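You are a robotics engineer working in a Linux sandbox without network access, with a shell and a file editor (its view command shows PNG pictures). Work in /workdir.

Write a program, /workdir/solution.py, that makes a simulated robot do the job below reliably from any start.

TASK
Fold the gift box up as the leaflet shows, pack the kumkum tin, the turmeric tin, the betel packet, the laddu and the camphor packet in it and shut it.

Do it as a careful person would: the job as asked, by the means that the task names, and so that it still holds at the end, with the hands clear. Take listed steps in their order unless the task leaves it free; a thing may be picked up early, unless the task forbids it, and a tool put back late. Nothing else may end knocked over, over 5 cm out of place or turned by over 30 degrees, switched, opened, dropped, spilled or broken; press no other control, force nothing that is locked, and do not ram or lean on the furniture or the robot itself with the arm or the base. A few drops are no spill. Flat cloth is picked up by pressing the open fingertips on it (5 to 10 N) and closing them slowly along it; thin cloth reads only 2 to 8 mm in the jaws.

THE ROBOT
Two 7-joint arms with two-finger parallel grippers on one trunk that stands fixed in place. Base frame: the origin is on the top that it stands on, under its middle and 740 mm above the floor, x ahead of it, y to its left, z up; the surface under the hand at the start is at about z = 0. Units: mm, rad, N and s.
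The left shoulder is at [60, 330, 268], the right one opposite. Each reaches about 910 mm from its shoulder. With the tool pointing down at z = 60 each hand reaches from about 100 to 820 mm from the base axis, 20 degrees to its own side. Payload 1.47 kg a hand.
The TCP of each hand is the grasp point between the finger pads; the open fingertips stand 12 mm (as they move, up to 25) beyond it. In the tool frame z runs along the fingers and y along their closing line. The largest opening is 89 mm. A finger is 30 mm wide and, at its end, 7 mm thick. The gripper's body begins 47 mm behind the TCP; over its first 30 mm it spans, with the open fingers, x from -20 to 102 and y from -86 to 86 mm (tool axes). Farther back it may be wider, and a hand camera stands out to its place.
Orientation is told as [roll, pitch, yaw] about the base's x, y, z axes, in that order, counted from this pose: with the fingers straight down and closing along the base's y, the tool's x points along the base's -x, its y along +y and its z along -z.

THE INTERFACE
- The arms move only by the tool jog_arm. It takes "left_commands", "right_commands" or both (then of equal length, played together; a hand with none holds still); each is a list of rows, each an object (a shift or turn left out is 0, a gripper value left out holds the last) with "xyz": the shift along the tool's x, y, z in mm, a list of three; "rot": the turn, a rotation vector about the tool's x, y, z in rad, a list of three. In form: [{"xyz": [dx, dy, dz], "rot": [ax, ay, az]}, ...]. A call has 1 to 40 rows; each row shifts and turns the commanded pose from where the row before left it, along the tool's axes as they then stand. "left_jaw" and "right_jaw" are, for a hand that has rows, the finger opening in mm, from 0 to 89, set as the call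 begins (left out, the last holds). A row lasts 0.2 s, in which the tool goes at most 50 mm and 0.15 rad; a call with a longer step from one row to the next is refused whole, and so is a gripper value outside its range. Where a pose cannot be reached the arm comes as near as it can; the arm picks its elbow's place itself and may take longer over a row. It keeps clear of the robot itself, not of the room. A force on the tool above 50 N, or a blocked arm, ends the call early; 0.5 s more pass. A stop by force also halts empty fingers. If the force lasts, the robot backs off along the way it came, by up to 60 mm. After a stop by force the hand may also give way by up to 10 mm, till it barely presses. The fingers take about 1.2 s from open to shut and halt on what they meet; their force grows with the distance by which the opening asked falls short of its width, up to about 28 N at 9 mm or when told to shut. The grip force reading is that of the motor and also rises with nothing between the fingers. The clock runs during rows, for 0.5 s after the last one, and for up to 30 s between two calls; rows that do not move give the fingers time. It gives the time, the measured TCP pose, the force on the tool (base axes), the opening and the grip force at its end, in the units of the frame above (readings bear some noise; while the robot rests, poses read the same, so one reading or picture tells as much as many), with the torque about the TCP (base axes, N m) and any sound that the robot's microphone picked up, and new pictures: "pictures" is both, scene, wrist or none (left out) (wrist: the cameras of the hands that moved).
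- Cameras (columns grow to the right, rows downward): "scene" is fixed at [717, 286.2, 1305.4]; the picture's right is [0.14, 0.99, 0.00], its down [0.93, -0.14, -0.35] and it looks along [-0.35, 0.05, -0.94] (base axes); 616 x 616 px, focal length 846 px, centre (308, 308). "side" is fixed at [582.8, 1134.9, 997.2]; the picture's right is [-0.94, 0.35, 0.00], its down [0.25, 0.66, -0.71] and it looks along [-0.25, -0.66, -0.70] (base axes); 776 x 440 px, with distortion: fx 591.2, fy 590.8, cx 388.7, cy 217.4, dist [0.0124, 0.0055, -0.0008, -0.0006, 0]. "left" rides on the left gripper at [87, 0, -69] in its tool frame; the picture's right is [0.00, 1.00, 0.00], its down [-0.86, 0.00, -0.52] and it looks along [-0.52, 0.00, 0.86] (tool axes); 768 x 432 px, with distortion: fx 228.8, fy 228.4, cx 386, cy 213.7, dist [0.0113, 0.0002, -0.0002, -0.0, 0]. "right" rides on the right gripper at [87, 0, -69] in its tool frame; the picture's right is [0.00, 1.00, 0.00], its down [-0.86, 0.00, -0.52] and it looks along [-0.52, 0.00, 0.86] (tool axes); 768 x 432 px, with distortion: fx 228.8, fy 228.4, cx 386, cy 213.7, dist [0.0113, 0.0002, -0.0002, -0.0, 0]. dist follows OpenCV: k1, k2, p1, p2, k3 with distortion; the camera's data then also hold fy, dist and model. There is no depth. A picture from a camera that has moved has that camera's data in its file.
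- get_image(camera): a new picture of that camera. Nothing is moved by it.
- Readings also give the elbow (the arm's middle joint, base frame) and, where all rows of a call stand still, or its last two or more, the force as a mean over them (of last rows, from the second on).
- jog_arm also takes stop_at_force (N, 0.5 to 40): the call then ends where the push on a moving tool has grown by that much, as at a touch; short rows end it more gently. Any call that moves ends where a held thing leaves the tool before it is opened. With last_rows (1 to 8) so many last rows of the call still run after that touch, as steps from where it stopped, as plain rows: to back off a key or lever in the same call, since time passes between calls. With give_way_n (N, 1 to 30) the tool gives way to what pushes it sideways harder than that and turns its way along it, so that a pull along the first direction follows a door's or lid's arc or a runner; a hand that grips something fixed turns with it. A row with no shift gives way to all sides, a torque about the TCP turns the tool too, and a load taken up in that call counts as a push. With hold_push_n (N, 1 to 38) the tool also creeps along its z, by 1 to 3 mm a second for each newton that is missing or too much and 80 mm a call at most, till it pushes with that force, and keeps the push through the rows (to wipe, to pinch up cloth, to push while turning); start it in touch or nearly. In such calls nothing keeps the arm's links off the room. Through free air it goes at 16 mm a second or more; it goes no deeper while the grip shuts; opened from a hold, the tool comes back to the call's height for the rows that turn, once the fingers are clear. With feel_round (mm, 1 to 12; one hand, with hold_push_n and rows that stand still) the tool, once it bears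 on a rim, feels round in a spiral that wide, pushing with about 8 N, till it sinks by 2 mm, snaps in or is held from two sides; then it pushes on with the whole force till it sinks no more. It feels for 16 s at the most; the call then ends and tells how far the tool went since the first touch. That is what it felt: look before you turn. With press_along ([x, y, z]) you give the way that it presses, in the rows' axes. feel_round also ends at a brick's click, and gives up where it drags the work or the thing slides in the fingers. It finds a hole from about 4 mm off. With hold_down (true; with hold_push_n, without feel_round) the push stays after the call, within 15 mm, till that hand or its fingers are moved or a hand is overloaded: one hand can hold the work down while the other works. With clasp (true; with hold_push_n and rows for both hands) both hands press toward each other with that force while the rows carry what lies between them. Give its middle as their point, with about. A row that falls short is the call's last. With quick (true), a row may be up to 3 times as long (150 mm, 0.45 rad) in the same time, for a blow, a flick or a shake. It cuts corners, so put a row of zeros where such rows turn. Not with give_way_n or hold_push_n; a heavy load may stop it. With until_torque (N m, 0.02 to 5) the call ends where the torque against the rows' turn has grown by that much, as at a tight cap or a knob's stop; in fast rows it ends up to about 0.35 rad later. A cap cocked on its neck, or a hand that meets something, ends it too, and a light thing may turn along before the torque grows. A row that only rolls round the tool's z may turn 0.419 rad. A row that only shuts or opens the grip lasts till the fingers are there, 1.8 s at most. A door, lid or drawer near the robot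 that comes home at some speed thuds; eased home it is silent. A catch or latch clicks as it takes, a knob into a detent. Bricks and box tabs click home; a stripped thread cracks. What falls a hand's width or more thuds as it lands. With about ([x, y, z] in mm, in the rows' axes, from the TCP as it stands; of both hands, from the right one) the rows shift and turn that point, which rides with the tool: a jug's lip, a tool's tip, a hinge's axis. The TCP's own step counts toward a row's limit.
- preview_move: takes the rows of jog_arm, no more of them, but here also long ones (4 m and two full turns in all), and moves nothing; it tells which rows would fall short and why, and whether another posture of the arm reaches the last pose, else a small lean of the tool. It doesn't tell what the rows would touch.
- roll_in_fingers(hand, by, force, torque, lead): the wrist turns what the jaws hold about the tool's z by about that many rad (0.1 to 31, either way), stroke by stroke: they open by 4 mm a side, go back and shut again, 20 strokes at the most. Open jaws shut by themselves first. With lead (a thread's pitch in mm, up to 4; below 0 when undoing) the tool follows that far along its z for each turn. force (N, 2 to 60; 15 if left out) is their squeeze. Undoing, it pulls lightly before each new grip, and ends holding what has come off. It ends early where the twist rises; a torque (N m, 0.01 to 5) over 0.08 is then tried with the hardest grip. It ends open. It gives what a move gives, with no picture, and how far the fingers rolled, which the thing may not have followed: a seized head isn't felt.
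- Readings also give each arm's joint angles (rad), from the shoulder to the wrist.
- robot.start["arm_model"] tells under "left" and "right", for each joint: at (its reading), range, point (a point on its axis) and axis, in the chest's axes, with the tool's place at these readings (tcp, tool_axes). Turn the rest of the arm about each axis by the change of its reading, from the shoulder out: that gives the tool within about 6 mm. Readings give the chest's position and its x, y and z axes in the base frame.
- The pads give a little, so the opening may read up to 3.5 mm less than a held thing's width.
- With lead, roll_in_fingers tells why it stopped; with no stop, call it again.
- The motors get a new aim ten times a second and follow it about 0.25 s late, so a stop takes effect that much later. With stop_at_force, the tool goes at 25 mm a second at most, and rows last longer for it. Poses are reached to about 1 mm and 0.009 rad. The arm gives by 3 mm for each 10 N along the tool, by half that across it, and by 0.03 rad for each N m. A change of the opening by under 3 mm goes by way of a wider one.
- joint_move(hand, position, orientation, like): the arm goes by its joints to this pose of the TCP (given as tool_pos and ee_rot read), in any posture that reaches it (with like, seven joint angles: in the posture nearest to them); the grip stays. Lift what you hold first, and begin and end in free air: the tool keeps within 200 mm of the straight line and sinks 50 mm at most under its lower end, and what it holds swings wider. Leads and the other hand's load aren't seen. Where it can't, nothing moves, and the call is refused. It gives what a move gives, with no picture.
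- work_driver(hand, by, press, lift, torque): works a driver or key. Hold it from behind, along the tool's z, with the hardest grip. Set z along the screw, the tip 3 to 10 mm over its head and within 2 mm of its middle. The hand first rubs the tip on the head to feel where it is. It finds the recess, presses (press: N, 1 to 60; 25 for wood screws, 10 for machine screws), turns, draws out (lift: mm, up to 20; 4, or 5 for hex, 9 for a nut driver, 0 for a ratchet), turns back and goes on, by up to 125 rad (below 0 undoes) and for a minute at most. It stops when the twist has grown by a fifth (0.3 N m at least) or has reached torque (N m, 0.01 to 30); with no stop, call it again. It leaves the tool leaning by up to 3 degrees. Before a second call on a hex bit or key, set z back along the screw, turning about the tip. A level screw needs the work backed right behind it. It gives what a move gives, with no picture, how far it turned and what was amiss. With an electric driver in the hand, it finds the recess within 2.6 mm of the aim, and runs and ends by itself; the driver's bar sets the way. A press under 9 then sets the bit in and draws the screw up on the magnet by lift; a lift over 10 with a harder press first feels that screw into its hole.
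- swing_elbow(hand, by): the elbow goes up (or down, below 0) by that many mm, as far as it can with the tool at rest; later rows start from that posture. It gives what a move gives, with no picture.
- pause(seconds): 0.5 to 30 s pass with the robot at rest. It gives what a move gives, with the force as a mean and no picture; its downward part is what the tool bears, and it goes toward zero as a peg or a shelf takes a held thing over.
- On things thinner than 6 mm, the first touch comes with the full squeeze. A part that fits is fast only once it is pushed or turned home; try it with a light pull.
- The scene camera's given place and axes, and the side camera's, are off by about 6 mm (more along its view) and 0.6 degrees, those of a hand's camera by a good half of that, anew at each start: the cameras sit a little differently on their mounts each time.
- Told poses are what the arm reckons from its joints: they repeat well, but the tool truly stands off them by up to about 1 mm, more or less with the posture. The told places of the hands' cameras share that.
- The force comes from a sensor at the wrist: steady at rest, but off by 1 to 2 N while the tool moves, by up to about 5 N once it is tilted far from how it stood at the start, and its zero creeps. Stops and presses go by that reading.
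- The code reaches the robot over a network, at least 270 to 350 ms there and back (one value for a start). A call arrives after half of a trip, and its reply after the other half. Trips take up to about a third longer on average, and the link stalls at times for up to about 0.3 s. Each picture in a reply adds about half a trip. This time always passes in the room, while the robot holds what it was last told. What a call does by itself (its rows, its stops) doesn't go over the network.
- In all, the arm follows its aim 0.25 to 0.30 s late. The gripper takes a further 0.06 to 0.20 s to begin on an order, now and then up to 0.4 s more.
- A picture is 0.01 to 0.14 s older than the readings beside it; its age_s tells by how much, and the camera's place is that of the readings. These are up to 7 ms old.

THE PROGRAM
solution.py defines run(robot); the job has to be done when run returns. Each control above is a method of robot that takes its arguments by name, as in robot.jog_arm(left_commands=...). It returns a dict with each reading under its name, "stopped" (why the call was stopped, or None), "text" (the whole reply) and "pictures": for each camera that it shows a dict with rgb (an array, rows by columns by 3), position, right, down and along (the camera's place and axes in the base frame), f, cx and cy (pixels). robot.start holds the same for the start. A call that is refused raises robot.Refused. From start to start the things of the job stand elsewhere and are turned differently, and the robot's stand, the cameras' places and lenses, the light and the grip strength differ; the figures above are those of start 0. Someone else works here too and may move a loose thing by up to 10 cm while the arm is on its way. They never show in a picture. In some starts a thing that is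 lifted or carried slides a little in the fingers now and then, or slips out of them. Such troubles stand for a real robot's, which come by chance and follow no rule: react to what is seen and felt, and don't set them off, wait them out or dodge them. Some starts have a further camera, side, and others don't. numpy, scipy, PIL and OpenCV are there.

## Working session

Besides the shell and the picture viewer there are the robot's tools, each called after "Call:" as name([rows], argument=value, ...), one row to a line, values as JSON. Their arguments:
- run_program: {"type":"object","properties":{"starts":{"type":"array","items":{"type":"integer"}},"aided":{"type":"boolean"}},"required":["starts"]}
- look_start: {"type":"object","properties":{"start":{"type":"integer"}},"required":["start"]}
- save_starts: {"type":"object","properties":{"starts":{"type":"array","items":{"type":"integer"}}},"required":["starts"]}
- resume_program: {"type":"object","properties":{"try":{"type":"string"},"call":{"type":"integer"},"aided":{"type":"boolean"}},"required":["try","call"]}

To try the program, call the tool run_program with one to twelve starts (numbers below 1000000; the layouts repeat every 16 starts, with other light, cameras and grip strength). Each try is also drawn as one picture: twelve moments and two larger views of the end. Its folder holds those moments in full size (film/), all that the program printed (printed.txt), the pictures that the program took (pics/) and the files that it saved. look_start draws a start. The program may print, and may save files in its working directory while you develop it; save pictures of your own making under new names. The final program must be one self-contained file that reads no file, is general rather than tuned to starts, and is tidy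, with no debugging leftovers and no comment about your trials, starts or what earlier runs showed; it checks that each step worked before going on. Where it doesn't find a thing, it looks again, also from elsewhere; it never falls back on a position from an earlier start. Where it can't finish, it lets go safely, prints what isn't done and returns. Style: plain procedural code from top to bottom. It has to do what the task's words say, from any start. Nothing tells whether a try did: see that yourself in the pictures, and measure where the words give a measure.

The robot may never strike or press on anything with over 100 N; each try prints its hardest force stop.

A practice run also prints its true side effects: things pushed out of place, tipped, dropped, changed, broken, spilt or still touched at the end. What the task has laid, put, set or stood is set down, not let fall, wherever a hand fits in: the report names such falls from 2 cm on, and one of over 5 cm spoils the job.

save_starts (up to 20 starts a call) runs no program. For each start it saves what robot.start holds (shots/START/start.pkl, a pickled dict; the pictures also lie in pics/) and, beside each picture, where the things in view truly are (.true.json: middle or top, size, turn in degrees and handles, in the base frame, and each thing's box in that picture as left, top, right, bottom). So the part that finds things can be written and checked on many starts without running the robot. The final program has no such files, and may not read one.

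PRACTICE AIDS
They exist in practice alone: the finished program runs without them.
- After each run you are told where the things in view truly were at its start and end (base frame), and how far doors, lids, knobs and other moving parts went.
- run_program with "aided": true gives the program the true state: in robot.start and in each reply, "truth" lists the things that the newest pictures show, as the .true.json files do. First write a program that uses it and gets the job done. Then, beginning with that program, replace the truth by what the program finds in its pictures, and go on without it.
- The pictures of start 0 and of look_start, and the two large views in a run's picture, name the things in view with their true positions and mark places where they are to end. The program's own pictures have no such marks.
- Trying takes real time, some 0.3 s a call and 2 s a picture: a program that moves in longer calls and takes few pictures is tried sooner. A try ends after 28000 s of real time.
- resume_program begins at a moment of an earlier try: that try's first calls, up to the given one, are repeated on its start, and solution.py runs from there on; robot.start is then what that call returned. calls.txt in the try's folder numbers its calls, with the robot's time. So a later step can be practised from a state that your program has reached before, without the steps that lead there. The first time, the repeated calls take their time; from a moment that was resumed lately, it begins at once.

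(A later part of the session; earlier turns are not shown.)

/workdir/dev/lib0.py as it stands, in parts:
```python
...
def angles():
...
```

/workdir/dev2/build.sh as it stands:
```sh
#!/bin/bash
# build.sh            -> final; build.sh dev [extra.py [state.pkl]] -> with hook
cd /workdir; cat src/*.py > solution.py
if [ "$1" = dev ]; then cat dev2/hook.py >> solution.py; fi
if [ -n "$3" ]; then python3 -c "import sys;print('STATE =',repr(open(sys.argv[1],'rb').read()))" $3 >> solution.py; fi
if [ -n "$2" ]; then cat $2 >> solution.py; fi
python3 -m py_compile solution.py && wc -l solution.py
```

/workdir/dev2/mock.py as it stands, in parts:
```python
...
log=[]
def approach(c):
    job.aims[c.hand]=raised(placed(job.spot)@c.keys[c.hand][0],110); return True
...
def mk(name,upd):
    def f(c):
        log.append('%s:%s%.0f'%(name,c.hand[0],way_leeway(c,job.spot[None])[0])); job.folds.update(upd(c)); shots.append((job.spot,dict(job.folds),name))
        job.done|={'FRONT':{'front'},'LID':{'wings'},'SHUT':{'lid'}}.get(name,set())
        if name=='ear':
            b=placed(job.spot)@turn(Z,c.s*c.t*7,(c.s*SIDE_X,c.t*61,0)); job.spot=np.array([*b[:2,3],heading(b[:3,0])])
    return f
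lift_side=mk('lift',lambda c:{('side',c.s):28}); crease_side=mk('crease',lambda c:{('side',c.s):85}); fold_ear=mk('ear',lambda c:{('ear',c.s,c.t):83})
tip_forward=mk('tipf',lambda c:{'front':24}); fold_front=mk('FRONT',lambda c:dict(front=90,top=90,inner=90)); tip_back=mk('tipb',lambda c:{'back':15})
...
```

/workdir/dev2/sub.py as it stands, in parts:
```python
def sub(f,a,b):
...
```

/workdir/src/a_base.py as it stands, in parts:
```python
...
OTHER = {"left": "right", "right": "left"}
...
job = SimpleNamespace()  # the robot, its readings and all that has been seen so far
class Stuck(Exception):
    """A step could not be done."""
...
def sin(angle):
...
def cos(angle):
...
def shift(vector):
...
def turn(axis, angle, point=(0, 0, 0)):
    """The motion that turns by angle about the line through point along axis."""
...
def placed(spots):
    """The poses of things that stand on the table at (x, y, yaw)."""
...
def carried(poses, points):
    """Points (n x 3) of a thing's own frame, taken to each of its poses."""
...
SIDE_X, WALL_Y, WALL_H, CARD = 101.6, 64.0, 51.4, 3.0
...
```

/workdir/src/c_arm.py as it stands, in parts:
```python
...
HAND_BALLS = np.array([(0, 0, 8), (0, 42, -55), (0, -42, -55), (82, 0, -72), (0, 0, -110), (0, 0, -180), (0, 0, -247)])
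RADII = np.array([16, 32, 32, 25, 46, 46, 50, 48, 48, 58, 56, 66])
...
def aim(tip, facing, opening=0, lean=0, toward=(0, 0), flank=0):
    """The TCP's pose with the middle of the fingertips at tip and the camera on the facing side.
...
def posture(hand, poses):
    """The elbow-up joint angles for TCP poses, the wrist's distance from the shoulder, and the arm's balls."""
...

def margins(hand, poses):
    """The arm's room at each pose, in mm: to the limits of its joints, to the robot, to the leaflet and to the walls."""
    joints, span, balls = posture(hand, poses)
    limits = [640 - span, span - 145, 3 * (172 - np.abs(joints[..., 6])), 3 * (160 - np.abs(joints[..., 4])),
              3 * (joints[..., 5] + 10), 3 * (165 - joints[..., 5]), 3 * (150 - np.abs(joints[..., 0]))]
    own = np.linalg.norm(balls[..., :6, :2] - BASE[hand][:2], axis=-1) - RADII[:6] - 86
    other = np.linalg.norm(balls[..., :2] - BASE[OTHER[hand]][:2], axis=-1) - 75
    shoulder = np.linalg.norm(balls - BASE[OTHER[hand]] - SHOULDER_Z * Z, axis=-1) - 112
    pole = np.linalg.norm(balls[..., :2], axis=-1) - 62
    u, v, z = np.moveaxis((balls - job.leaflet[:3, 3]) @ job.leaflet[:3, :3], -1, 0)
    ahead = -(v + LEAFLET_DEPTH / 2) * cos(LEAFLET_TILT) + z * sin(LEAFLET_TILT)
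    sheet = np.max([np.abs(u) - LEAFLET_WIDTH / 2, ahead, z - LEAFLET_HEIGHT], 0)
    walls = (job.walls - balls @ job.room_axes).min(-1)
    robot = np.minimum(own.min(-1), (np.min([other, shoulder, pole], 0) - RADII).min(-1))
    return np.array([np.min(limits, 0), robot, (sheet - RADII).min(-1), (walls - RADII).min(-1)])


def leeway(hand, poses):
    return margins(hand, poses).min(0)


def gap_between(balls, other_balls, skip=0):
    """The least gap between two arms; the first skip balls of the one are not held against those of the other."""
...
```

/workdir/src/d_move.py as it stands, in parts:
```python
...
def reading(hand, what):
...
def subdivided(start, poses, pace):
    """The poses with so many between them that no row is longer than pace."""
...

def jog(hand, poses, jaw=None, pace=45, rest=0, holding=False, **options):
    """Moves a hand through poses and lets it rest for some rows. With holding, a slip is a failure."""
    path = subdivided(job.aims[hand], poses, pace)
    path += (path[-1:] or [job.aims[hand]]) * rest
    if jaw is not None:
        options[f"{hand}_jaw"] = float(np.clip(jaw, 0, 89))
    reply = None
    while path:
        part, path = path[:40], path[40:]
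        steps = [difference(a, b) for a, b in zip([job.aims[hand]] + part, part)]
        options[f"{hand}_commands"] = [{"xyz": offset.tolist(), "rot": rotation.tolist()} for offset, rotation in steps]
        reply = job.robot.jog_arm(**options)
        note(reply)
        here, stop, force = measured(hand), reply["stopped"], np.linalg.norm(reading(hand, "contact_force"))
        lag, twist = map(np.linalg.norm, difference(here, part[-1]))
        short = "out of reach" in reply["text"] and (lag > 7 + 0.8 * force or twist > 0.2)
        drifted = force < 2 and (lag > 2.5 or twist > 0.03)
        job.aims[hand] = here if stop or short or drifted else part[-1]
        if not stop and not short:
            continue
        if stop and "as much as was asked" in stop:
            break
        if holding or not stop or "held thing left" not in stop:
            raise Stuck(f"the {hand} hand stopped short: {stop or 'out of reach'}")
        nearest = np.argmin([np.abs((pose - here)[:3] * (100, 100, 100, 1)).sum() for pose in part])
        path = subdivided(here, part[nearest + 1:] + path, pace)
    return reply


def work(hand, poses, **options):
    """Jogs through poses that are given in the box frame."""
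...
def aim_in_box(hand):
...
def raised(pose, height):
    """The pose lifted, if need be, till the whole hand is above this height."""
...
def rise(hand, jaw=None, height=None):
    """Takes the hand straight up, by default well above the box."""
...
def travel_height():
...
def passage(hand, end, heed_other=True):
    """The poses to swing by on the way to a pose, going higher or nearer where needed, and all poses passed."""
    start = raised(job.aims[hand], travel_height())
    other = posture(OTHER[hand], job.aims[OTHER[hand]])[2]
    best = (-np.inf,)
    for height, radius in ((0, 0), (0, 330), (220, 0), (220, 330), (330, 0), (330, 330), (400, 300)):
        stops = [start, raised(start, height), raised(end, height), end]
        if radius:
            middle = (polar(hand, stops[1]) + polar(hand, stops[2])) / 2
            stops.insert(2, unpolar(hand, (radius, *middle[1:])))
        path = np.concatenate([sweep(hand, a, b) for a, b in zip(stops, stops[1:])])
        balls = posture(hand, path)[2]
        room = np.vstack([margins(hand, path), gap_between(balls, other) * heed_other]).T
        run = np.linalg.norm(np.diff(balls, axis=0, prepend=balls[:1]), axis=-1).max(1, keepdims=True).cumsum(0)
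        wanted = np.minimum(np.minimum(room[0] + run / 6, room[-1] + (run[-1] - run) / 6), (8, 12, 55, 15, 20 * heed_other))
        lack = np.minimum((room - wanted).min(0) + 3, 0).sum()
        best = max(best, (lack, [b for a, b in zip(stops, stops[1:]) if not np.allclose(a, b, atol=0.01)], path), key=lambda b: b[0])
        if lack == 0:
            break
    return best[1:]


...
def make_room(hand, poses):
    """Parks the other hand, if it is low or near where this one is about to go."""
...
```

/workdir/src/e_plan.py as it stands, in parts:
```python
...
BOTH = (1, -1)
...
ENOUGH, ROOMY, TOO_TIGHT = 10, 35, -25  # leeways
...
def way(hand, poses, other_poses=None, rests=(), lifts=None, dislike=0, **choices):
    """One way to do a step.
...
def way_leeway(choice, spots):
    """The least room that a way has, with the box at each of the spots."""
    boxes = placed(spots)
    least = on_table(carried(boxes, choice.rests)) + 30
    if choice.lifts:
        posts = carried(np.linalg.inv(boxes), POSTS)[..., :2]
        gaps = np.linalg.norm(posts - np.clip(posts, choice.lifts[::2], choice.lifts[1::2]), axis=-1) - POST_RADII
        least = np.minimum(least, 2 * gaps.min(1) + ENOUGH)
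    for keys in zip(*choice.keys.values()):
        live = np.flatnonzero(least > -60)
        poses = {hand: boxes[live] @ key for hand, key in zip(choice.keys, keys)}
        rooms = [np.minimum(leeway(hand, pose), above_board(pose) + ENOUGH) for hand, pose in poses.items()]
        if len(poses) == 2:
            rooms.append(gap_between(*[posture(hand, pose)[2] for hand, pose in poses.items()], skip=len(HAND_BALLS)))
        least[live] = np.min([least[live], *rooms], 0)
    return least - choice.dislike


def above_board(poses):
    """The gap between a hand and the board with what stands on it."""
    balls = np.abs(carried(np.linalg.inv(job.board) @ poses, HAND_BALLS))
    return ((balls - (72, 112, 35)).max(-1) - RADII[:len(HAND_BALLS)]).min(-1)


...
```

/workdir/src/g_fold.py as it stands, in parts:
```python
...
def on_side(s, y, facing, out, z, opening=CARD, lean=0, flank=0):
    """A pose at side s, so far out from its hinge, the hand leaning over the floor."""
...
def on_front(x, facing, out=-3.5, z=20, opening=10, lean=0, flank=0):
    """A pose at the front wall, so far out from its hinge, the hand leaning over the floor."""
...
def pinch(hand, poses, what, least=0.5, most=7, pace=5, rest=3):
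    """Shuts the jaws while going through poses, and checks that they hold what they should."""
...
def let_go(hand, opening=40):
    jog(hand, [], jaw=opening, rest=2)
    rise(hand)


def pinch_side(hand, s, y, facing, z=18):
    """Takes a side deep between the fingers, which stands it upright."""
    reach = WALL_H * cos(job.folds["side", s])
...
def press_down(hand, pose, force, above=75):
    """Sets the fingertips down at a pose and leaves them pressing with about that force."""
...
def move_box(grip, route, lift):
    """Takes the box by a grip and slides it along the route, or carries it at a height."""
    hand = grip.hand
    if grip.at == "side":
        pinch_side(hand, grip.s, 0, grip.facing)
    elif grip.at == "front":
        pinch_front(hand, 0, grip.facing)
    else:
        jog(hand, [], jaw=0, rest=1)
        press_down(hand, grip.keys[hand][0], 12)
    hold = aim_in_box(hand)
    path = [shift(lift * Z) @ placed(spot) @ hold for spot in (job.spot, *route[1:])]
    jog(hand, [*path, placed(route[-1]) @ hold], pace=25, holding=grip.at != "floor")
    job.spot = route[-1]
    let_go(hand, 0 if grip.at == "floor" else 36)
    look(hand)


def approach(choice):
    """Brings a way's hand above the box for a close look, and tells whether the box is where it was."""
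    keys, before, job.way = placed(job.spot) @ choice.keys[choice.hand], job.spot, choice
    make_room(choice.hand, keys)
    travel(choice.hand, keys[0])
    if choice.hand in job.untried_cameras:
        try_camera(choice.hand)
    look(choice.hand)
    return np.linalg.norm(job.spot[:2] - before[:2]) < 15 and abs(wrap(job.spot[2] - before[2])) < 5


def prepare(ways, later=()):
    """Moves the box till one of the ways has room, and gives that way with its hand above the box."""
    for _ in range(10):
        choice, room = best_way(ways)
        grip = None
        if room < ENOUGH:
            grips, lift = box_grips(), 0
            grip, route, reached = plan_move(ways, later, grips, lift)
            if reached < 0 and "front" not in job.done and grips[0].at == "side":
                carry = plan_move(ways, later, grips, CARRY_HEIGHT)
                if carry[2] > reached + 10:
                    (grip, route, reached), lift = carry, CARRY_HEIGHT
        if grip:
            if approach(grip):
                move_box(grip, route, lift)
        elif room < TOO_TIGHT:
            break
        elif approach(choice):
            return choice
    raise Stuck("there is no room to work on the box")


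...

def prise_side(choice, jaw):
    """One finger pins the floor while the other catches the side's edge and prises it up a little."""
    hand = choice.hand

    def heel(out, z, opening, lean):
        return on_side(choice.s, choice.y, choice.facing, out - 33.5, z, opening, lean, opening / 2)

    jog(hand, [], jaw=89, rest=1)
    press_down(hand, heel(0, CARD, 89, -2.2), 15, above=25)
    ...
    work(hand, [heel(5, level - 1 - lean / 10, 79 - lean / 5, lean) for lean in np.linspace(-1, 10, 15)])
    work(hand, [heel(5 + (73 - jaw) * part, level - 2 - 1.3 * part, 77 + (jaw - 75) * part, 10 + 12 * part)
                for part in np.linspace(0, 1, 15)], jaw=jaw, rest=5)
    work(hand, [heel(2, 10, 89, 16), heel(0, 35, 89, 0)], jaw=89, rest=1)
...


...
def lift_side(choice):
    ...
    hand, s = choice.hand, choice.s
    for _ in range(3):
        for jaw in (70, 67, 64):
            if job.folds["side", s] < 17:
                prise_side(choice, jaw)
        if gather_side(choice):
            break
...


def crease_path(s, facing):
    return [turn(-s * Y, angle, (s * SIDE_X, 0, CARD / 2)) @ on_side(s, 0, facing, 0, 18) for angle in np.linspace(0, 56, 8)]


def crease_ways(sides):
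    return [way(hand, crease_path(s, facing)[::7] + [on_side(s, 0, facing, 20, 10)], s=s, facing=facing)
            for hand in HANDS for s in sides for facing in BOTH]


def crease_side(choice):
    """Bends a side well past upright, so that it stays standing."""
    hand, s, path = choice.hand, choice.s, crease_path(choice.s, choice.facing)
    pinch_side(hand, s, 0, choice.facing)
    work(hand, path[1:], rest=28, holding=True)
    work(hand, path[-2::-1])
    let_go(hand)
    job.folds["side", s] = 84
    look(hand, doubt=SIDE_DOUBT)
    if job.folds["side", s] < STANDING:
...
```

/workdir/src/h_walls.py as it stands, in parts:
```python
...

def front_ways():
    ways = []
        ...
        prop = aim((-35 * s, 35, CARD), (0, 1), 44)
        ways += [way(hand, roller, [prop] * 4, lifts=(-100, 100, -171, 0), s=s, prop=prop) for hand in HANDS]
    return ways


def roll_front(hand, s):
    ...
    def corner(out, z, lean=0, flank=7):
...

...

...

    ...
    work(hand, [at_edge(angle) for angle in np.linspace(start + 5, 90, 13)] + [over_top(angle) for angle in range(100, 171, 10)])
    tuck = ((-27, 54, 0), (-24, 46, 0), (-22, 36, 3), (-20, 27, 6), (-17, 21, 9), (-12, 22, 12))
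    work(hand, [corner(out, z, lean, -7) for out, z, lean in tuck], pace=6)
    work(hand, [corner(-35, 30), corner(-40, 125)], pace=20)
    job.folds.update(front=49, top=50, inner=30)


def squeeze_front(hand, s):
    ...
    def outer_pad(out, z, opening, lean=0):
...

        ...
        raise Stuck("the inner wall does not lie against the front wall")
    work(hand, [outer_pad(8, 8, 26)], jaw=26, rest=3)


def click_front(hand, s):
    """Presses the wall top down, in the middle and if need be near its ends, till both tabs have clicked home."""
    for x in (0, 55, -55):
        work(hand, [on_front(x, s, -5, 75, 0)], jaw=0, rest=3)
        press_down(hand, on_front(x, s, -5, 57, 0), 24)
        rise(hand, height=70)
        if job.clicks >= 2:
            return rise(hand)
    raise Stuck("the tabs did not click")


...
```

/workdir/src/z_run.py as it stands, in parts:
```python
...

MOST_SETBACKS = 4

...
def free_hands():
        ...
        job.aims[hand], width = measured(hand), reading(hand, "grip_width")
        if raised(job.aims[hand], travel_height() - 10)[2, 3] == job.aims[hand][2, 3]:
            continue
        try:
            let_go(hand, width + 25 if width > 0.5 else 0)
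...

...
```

```bash
cd /workdir; cat dev2/sub.py; cat > /tmp/e1.py <<'EOF'
exec(open('/workdir/dev2/sub.py').read())
# margins take a posture
sub('c_arm.py','''def margins(hand, poses):
    """The arm's room at each pose, in mm: to the limits of its joints, to the robot, to the leaflet and to the walls."""
    joints, span, balls = posture(hand, poses)
''','''def margins(hand, joints, span, balls):
    """The arm's room in each posture, in mm: to the limits of its joints, to the robot, to the leaflet and to the walls."""
''')
sub('c_arm.py','    return margins(hand, poses).min(0)','    return margins(hand, *posture(hand, poses)).min(0)')
sub('d_move.py','''        balls = posture(hand, path)[2]
        room = np.vstack([margins(hand, path), gap_between(balls, other) * heed_other]).T''','''        joints, span, balls = posture(hand, path)
        room = np.vstack([margins(hand, joints, span, balls), gap_between(balls, other) * heed_other]).T''')
sub('e_plan.py','''    for keys in zip(*choice.keys.values()):
        live = np.flatnonzero(least > -60)
        poses = {hand: boxes[live] @ key for hand, key in zip(choice.keys, keys)}
        rooms = [np.minimum(leeway(hand, pose), above_board(pose) + ENOUGH) for hand, pose in poses.items()]
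        if len(poses) == 2:
            rooms.append(gap_between(*[posture(hand, pose)[2] for hand, pose in poses.items()], skip=len(HAND_BALLS)))
        least[live] = np.min([least[live], *rooms], 0)
''','''    rolls = {hand: np.zeros(len(spots)) for hand in choice.keys}
    for k in range(len(choice.keys[choice.hand])):
        live = np.flatnonzero(least > -60)
        rooms, arms = [least[live]], []
        for hand, keys in choice.keys.items():
            joints, span, balls = posture(hand, boxes[live] @ keys[k])
            rooms += [*margins(hand, joints, span, balls), above_board(balls) + ENOUGH]
            if keys[k, :3, 0] @ keys[k - 1, :3, 0] > 0.25:  # the wrist cannot roll through the end of its range
                rooms.append(np.where(np.abs(joints[:, 6] - rolls[hand][live]) > 180, -60, np.inf))
            rolls[hand][live] = joints[:, 6]
            arms.append(balls)
        if len(arms) == 2:
            rooms.append(gap_between(*arms, skip=len(HAND_BALLS)))
        least[live] = np.min(rooms, 0)
''')
sub('e_plan.py','''def above_board(poses):
    """The gap between a hand and the board with what stands on it."""
    balls = np.abs(carried(np.linalg.inv(job.board) @ poses, HAND_BALLS))
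    return ((balls - (72, 112, 35)).max(-1) - RADII[:len(HAND_BALLS)]).min(-1)''','''def above_board(balls):
    """The gap between an arm and the board with what stands on it."""
    return ((np.abs(carried(np.linalg.inv(job.board), balls)) - (72, 112, 35)).max(-1) - RADII).min(-1)''')
# crease
sub('g_fold.py','''def crease_path(s, facing):
    return [turn(-s * Y, angle, (s * SIDE_X, 0, CARD / 2)) @ on_side(s, 0, facing, 0, 18) for angle in np.linspace(0, 56, 8)]


def crease_ways(sides):
    return [way(hand, crease_path(s, facing)[::7] + [on_side(s, 0, facing, 20, 10)], s=s, facing=facing)
            for hand in HANDS for s in sides for facing in BOTH]


def crease_side(choice):
    """Bends a side well past upright, so that it stays standing."""
    hand, s, path = choice.hand, choice.s, crease_path(choice.s, choice.facing)
    pinch_side(hand, s, 0, choice.facing)
    work(hand, path[1:], rest=28, holding=True)
    work(hand, path[-2::-1])
    let_go(hand)
    job.folds["side", s] = 84
''','''def crease_path(s, facing, z, leans):
    """A hand that holds a side at height z as it leans the side inward."""
    return [turn(-s * Y, lean, (s * SIDE_X, 0, CARD / 2)) @ on_side(s, 0, facing, 0, z) for lean in leans]


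def flatten_path(s, facing, angles):
    """A leaning, slightly open hand as its outer fingertip presses a side down to these angles."""
    return [on_side(s, 0, facing, 39 * cos(angle) + 1.5 * sin(angle), 1.5 + 39 * sin(angle) - 1.5 * cos(angle), 11, 44, -5.5)
            for angle in angles]


def crease_ways(sides):
    return [way(hand, [on_side(s, 0, facing, 20, 10), *crease_path(s, facing, 38, (0, 44)), *flatten_path(s, facing, [153])], s=s, facing=facing)
            for hand in HANDS for s in sides for facing in BOTH]


def crease_side(choice):
    """Bends a side far past upright, so that it springs back to square."""
    hand, s, facing, leans = choice.hand, choice.s, choice.facing, np.linspace(0, 44, 7)
    pinch_side(hand, s, 0, facing)
    work(hand, crease_path(s, facing, 18, leans[:-1]), rest=3, holding=True)
    work(hand, crease_path(s, facing, 18, leans[-3::-1]))
    work(hand, [on_side(s, 0, facing, 4, 18)], jaw=40, rest=2)
    work(hand, [on_side(s, 0, facing, 4, 38, 40)])
    pinch(hand, crease_path(s, facing, 38, [0]), "a side", pace=2)
    work(hand, crease_path(s, facing, 38, leans), holding=True)
    work(hand, flatten_path(s, facing, [134]), jaw=11, rest=2)
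    work(hand, flatten_path(s, facing, np.linspace(134, 153, 5)), rest=15)
    work(hand, [*flatten_path(s, facing, (143, 134)), *crease_path(s, facing, 38, leans[::-1])])
    let_go(hand, 30)
    job.folds["side", s] = 88
''')
sub('g_fold.py','''        for jaw in (70, 67, 64):
            if job.folds["side", s] < 17:
                prise_side(choice, jaw)
''','''        for _ in range(3):
            if job.folds["side", s] < 17:
                prise_side(choice)
''')
sub('g_fold.py','def prise_side(choice, jaw):','def prise_side(choice):')
sub('g_fold.py','''    work(hand, [heel(5 + (73 - jaw) * part, level - 2 - 1.3 * part, 77 + (jaw - 75) * part, 10 + 12 * part)
                for part in np.linspace(0, 1, 15)], jaw=jaw, rest=5)''','''    work(hand, [heel(5 + 4 * part, level - 2 - 1.3 * part, 77 - 6 * part, 10 + 12 * part) for part in np.linspace(0, 1, 15)], jaw=69, rest=5)''')
# carry
sub('g_fold.py','''    path = [shift(lift * Z) @ placed(spot) @ hold for spot in (job.spot, *route[1:])]
    jog(hand, [*path, placed(route[-1]) @ hold], pace=25, holding=grip.at != "floor")
''','''    path = [job.aims[hand], *(shift(lift * Z) @ placed(spot) @ hold for spot in (job.spot, *route[1:])), placed(route[-1]) @ hold]
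    try:
        jog(hand, path, pace=25, holding=grip.at != "floor")
    except Stuck:
        if lift:
            jog(hand, path[nearest(path, job.aims[hand])::-1], pace=25)
        raise
''')
sub('d_move.py','''        nearest = np.argmin([np.abs((pose - here)[:3] * (100, 100, 100, 1)).sum() for pose in part])
        path = subdivided(here, part[nearest + 1:] + path, pace)
''','''        path = subdivided(here, part[nearest(part, here) + 1:] + path, pace)
''')
sub('d_move.py','''def jog(hand, poses,''','''def nearest(path, pose):
    return np.argmin([np.abs((other - pose)[:3] * (100, 100, 100, 1)).sum() for other in path])


def jog(hand, poses,''')
sub('g_fold.py','''def approach(choice):
    """Brings a way's hand above the box for a close look, and tells whether the box is where it was."""
    keys, before, job.way = placed(job.spot) @ choice.keys[choice.hand], job.spot, choice
    make_room(choice.hand, keys)
''','''def approach(choice, onward=()):
    """Brings a way's hand above the box for a close look, and tells whether the box is where it was."""
    keys, before, job.way = placed(job.spot) @ choice.keys[choice.hand], job.spot, choice
    make_room(choice.hand, np.array([*keys, *onward]))
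''')
sub('g_fold.py','            if approach(grip):','            if approach(grip, shift(lift * Z) @ placed(route) @ grip.keys[grip.hand][0]):')
# front
sub('h_walls.py','''    tuck = ((-27, 54, 0), (-24, 46, 0), (-22, 36, 3), (-20, 27, 6), (-17, 21, 9), (-12, 22, 12))
    work(hand, [corner(out, z, lean, -7) for out, z, lean in tuck], pace=6)
''','''    work(hand, [corner(-6 - 36 * cos(angle), 55 - 36 * sin(angle), 0.27 * max(angle - 30, 0), -7) for angle in range(0, 76, 15)], pace=6)
''')
sub('h_walls.py','''        ways += [way(hand, roller, [prop] * 4, lifts=(-100, 100, -171, 0), s=s, prop=prop) for hand in HANDS]
''','''        ways += [way(hand, [*roller, on_front(x, s, z=8)], [prop] * 4 + [over_wall(-66 * s, 57)], lifts=(-100, 100, -171, 0), s=s, prop=prop)
                 for hand in HANDS]
''')
sub('h_walls.py','''def front_ways():''','''def over_wall(x, z):
    return aim((x, -WALL_Y + 5, z), (0, 1))


def front_ways():''')
sub('h_walls.py','''    work(hand, [outer_pad(8, 8, 26)], jaw=26, rest=3)

''','''
''')
sub('h_walls.py','''    """Presses the wall top down, in the middle and if need be near its ends, till both tabs have clicked home."""
    for x in (0, 55, -55):
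        work(hand, [on_front(x, s, -5, 75, 0)], jaw=0, rest=3)
        press_down(hand, on_front(x, s, -5, 57, 0), 24)
        rise(hand, height=70)
        if job.clicks >= 2:
            return rise(hand)
    raise Stuck("the tabs did not click")
''','''    """Presses the wall top down till both tabs have clicked home: first beside the hand that holds the wall, then with that hand."""
    prop = OTHER[hand]
    work(prop, [raised(aim_in_box(prop), 80)])
    work(prop, [over_wall(-66 * s, 80)], jaw=0, rest=2)
    jog(hand, [], jaw=reading(hand, "grip_width") + 1, rest=2)
    press_down(prop, over_wall(-66 * s, 57), 24)
    work(hand, [on_front(60 * s, s, -5, 8, 26)], jaw=26, rest=2)
    rise(hand)
    rise(prop)
    for x in (55 * s, 0, -55 * s):
        if job.clicks < 2:
            make_room(hand, [placed(job.spot) @ on_front(x, s)])
            work(hand, [raised(on_front(x, s), 75)], jaw=0, rest=3)
            press_down(hand, on_front(x, s, -5, 57, 0), 24)
            rise(hand)
    if job.clicks < 2:
        raise Stuck("the tabs did not click")
''')
sub('h_walls.py','''    rise(hand)
    rise(prop)
    make_room(hand, [placed(job.spot) @ on_front(0, s)])
    click_front(hand, s)
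''','''    click_front(hand, s)
''')
sub('z_run.py','''        if raised(job.aims[hand], travel_height() - 10)[2, 3] == job.aims[hand][2, 3]:
            continue
''','')
sub('z_run.py','MOST_SETBACKS = 4','MOST_SETBACKS = 5')
EOF
python3 /tmp/e1.py
python3 - <<'EOF'
s=open('/workdir/dev2/mock.py').read()
s=s.replace("def approach(c):","def approach(c,onward=()):").replace("{('side',c.s):28}","{('side',c.s):50}").replace("{('side',c.s):85}","{('side',c.s):88}")
s=s.replace("        if name=='ear':","        if name=='crease': job.done.add(('side',c.s))\n        if name=='ear':")
open('/workdir/dev2/mock.py','w').write(s)
EOF
(python3 dev2/mock.py 9 0 1 2 > /tmp/m1.txt 2>&1 &) ; timeout 400 python3 dev2/mock.py 6 3 5 8; cat /tmp/m1.txt
```

```text
def sub(f,a,b):
    s=open('/workdir/src/'+f).read(); assert s.count(a)==1,(f,a,s.count(a)); open('/workdir/src/'+f,'w').write(s.replace(a,b))
6 t22 lift:l39 crease:l73 lift:l19 crease:l33 ear:l52 ear:l98 ear:l41 ear:l27 tipf:l37 CARRY(lsi n36>[ 304.  -45. -150.]) FRONT:l30 move(rfr n9>[ 259.   75. -142.]) tipb:l31 LID:r29 move(rfr n5>[ 289.   15. -127.]) SHUT:r36
3 t30 lift:r85 crease:r12 move(rsi n8>[ 473. -653.  -56.]) lift:r36 crease:r74 ear:r110 ear:r50 ear:r99 ear:r57 tipf:r43 CARRY(rsi n53>[325.  53. -33.]) FRONT:r31 move(rfr n15>[400. -52.  72.]) tipb:r78 LID:r38 move(rsi n7>[430. -52.  27.]) SHUT:l42
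5 t16 move(lfl n8>[ 302. -132.   90.]) lift:l42 crease:l42 lift:l42 crease:l42 ear:l42 ear:r46 ear:r67 ear:l14 move(rsi n17>[ 272.  -39. -158.]) tipf:l35 FRONT:l26 move(rfr n3>[ 242.  -24. -158.]) tipb:r25 LID:r12 move(rfr n3>[ 257.  -24. -172.]) SHUT:r40
Trying again, as there is no room to work on the box.
8 t4 lift:r-4 STUCK no room
9 t13 lift:l88 crease:l66 lift:l14 crease:l33 ear:l112 ear:l50 ear:r32 move(rsi n6>[325.   2.  54.]) ear:r36 move(rsi n12>[315.  33. -28.]) tipf:r37 FRONT:r26 move(rfr n4>[285. -12. -20.]) tipb:r37 LID:l18 SHUT:l31
0 t24 lift:r-4 move(rsi n25>[220. 165.  56.]) crease:l37 lift:r29 crease:r48 ear:r50 ear:l35 move(rsi n13>[200.  60. -27.]) ear:l54 move(lsi n3>[217.  46. -35.]) ear:r24 move(rsi n8>[219. 116. -12.]) tipf:r-0 move(rsi n3>[204.  86. -20.]) FRONT:r7 tipb:l34 move(rfr n4>[219.  56. -20.]) LID:l-1 move(rfr n6>[264. 101. -42.]) SHUT:l34
1 t10 lift:l38 crease:l54 lift:r36 crease:l30 ear:r41 ear:r46 move(rsi n14>[336. 227. 128.]) ear:l42 move(rsi n2>[351. 213. 129.]) ear:r21 tipf:l15 move(rsi n2>[340. 226. 128.]) FRONT:l20 tipb:l31 move(rfr n2>[340. 241. 136.]) LID:l11 move(lfr n8>[ 310.  316. -180.]) SHUT:r37
2 t18 move(rfl n2>[162. -74. -82.]) lift:l12 move(lsi n13>[267. -89.   0.]) crease:l31 lift:r17 crease:r34 ear:l56 ear:r41 ear:r44 ear:l12 tipf:r44 move(rsi n14>[ 342. -267.   53.]) FRONT:r19 tipb:r19 move(rfr n13>[ 327. -117.   60.]) LID:r17 move(rsi n8>[ 297. -117.    8.]) SHUT:l35
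```

```bash
cd /workdir; dev2/build.sh dev
```

```text
1614 solution.py
```

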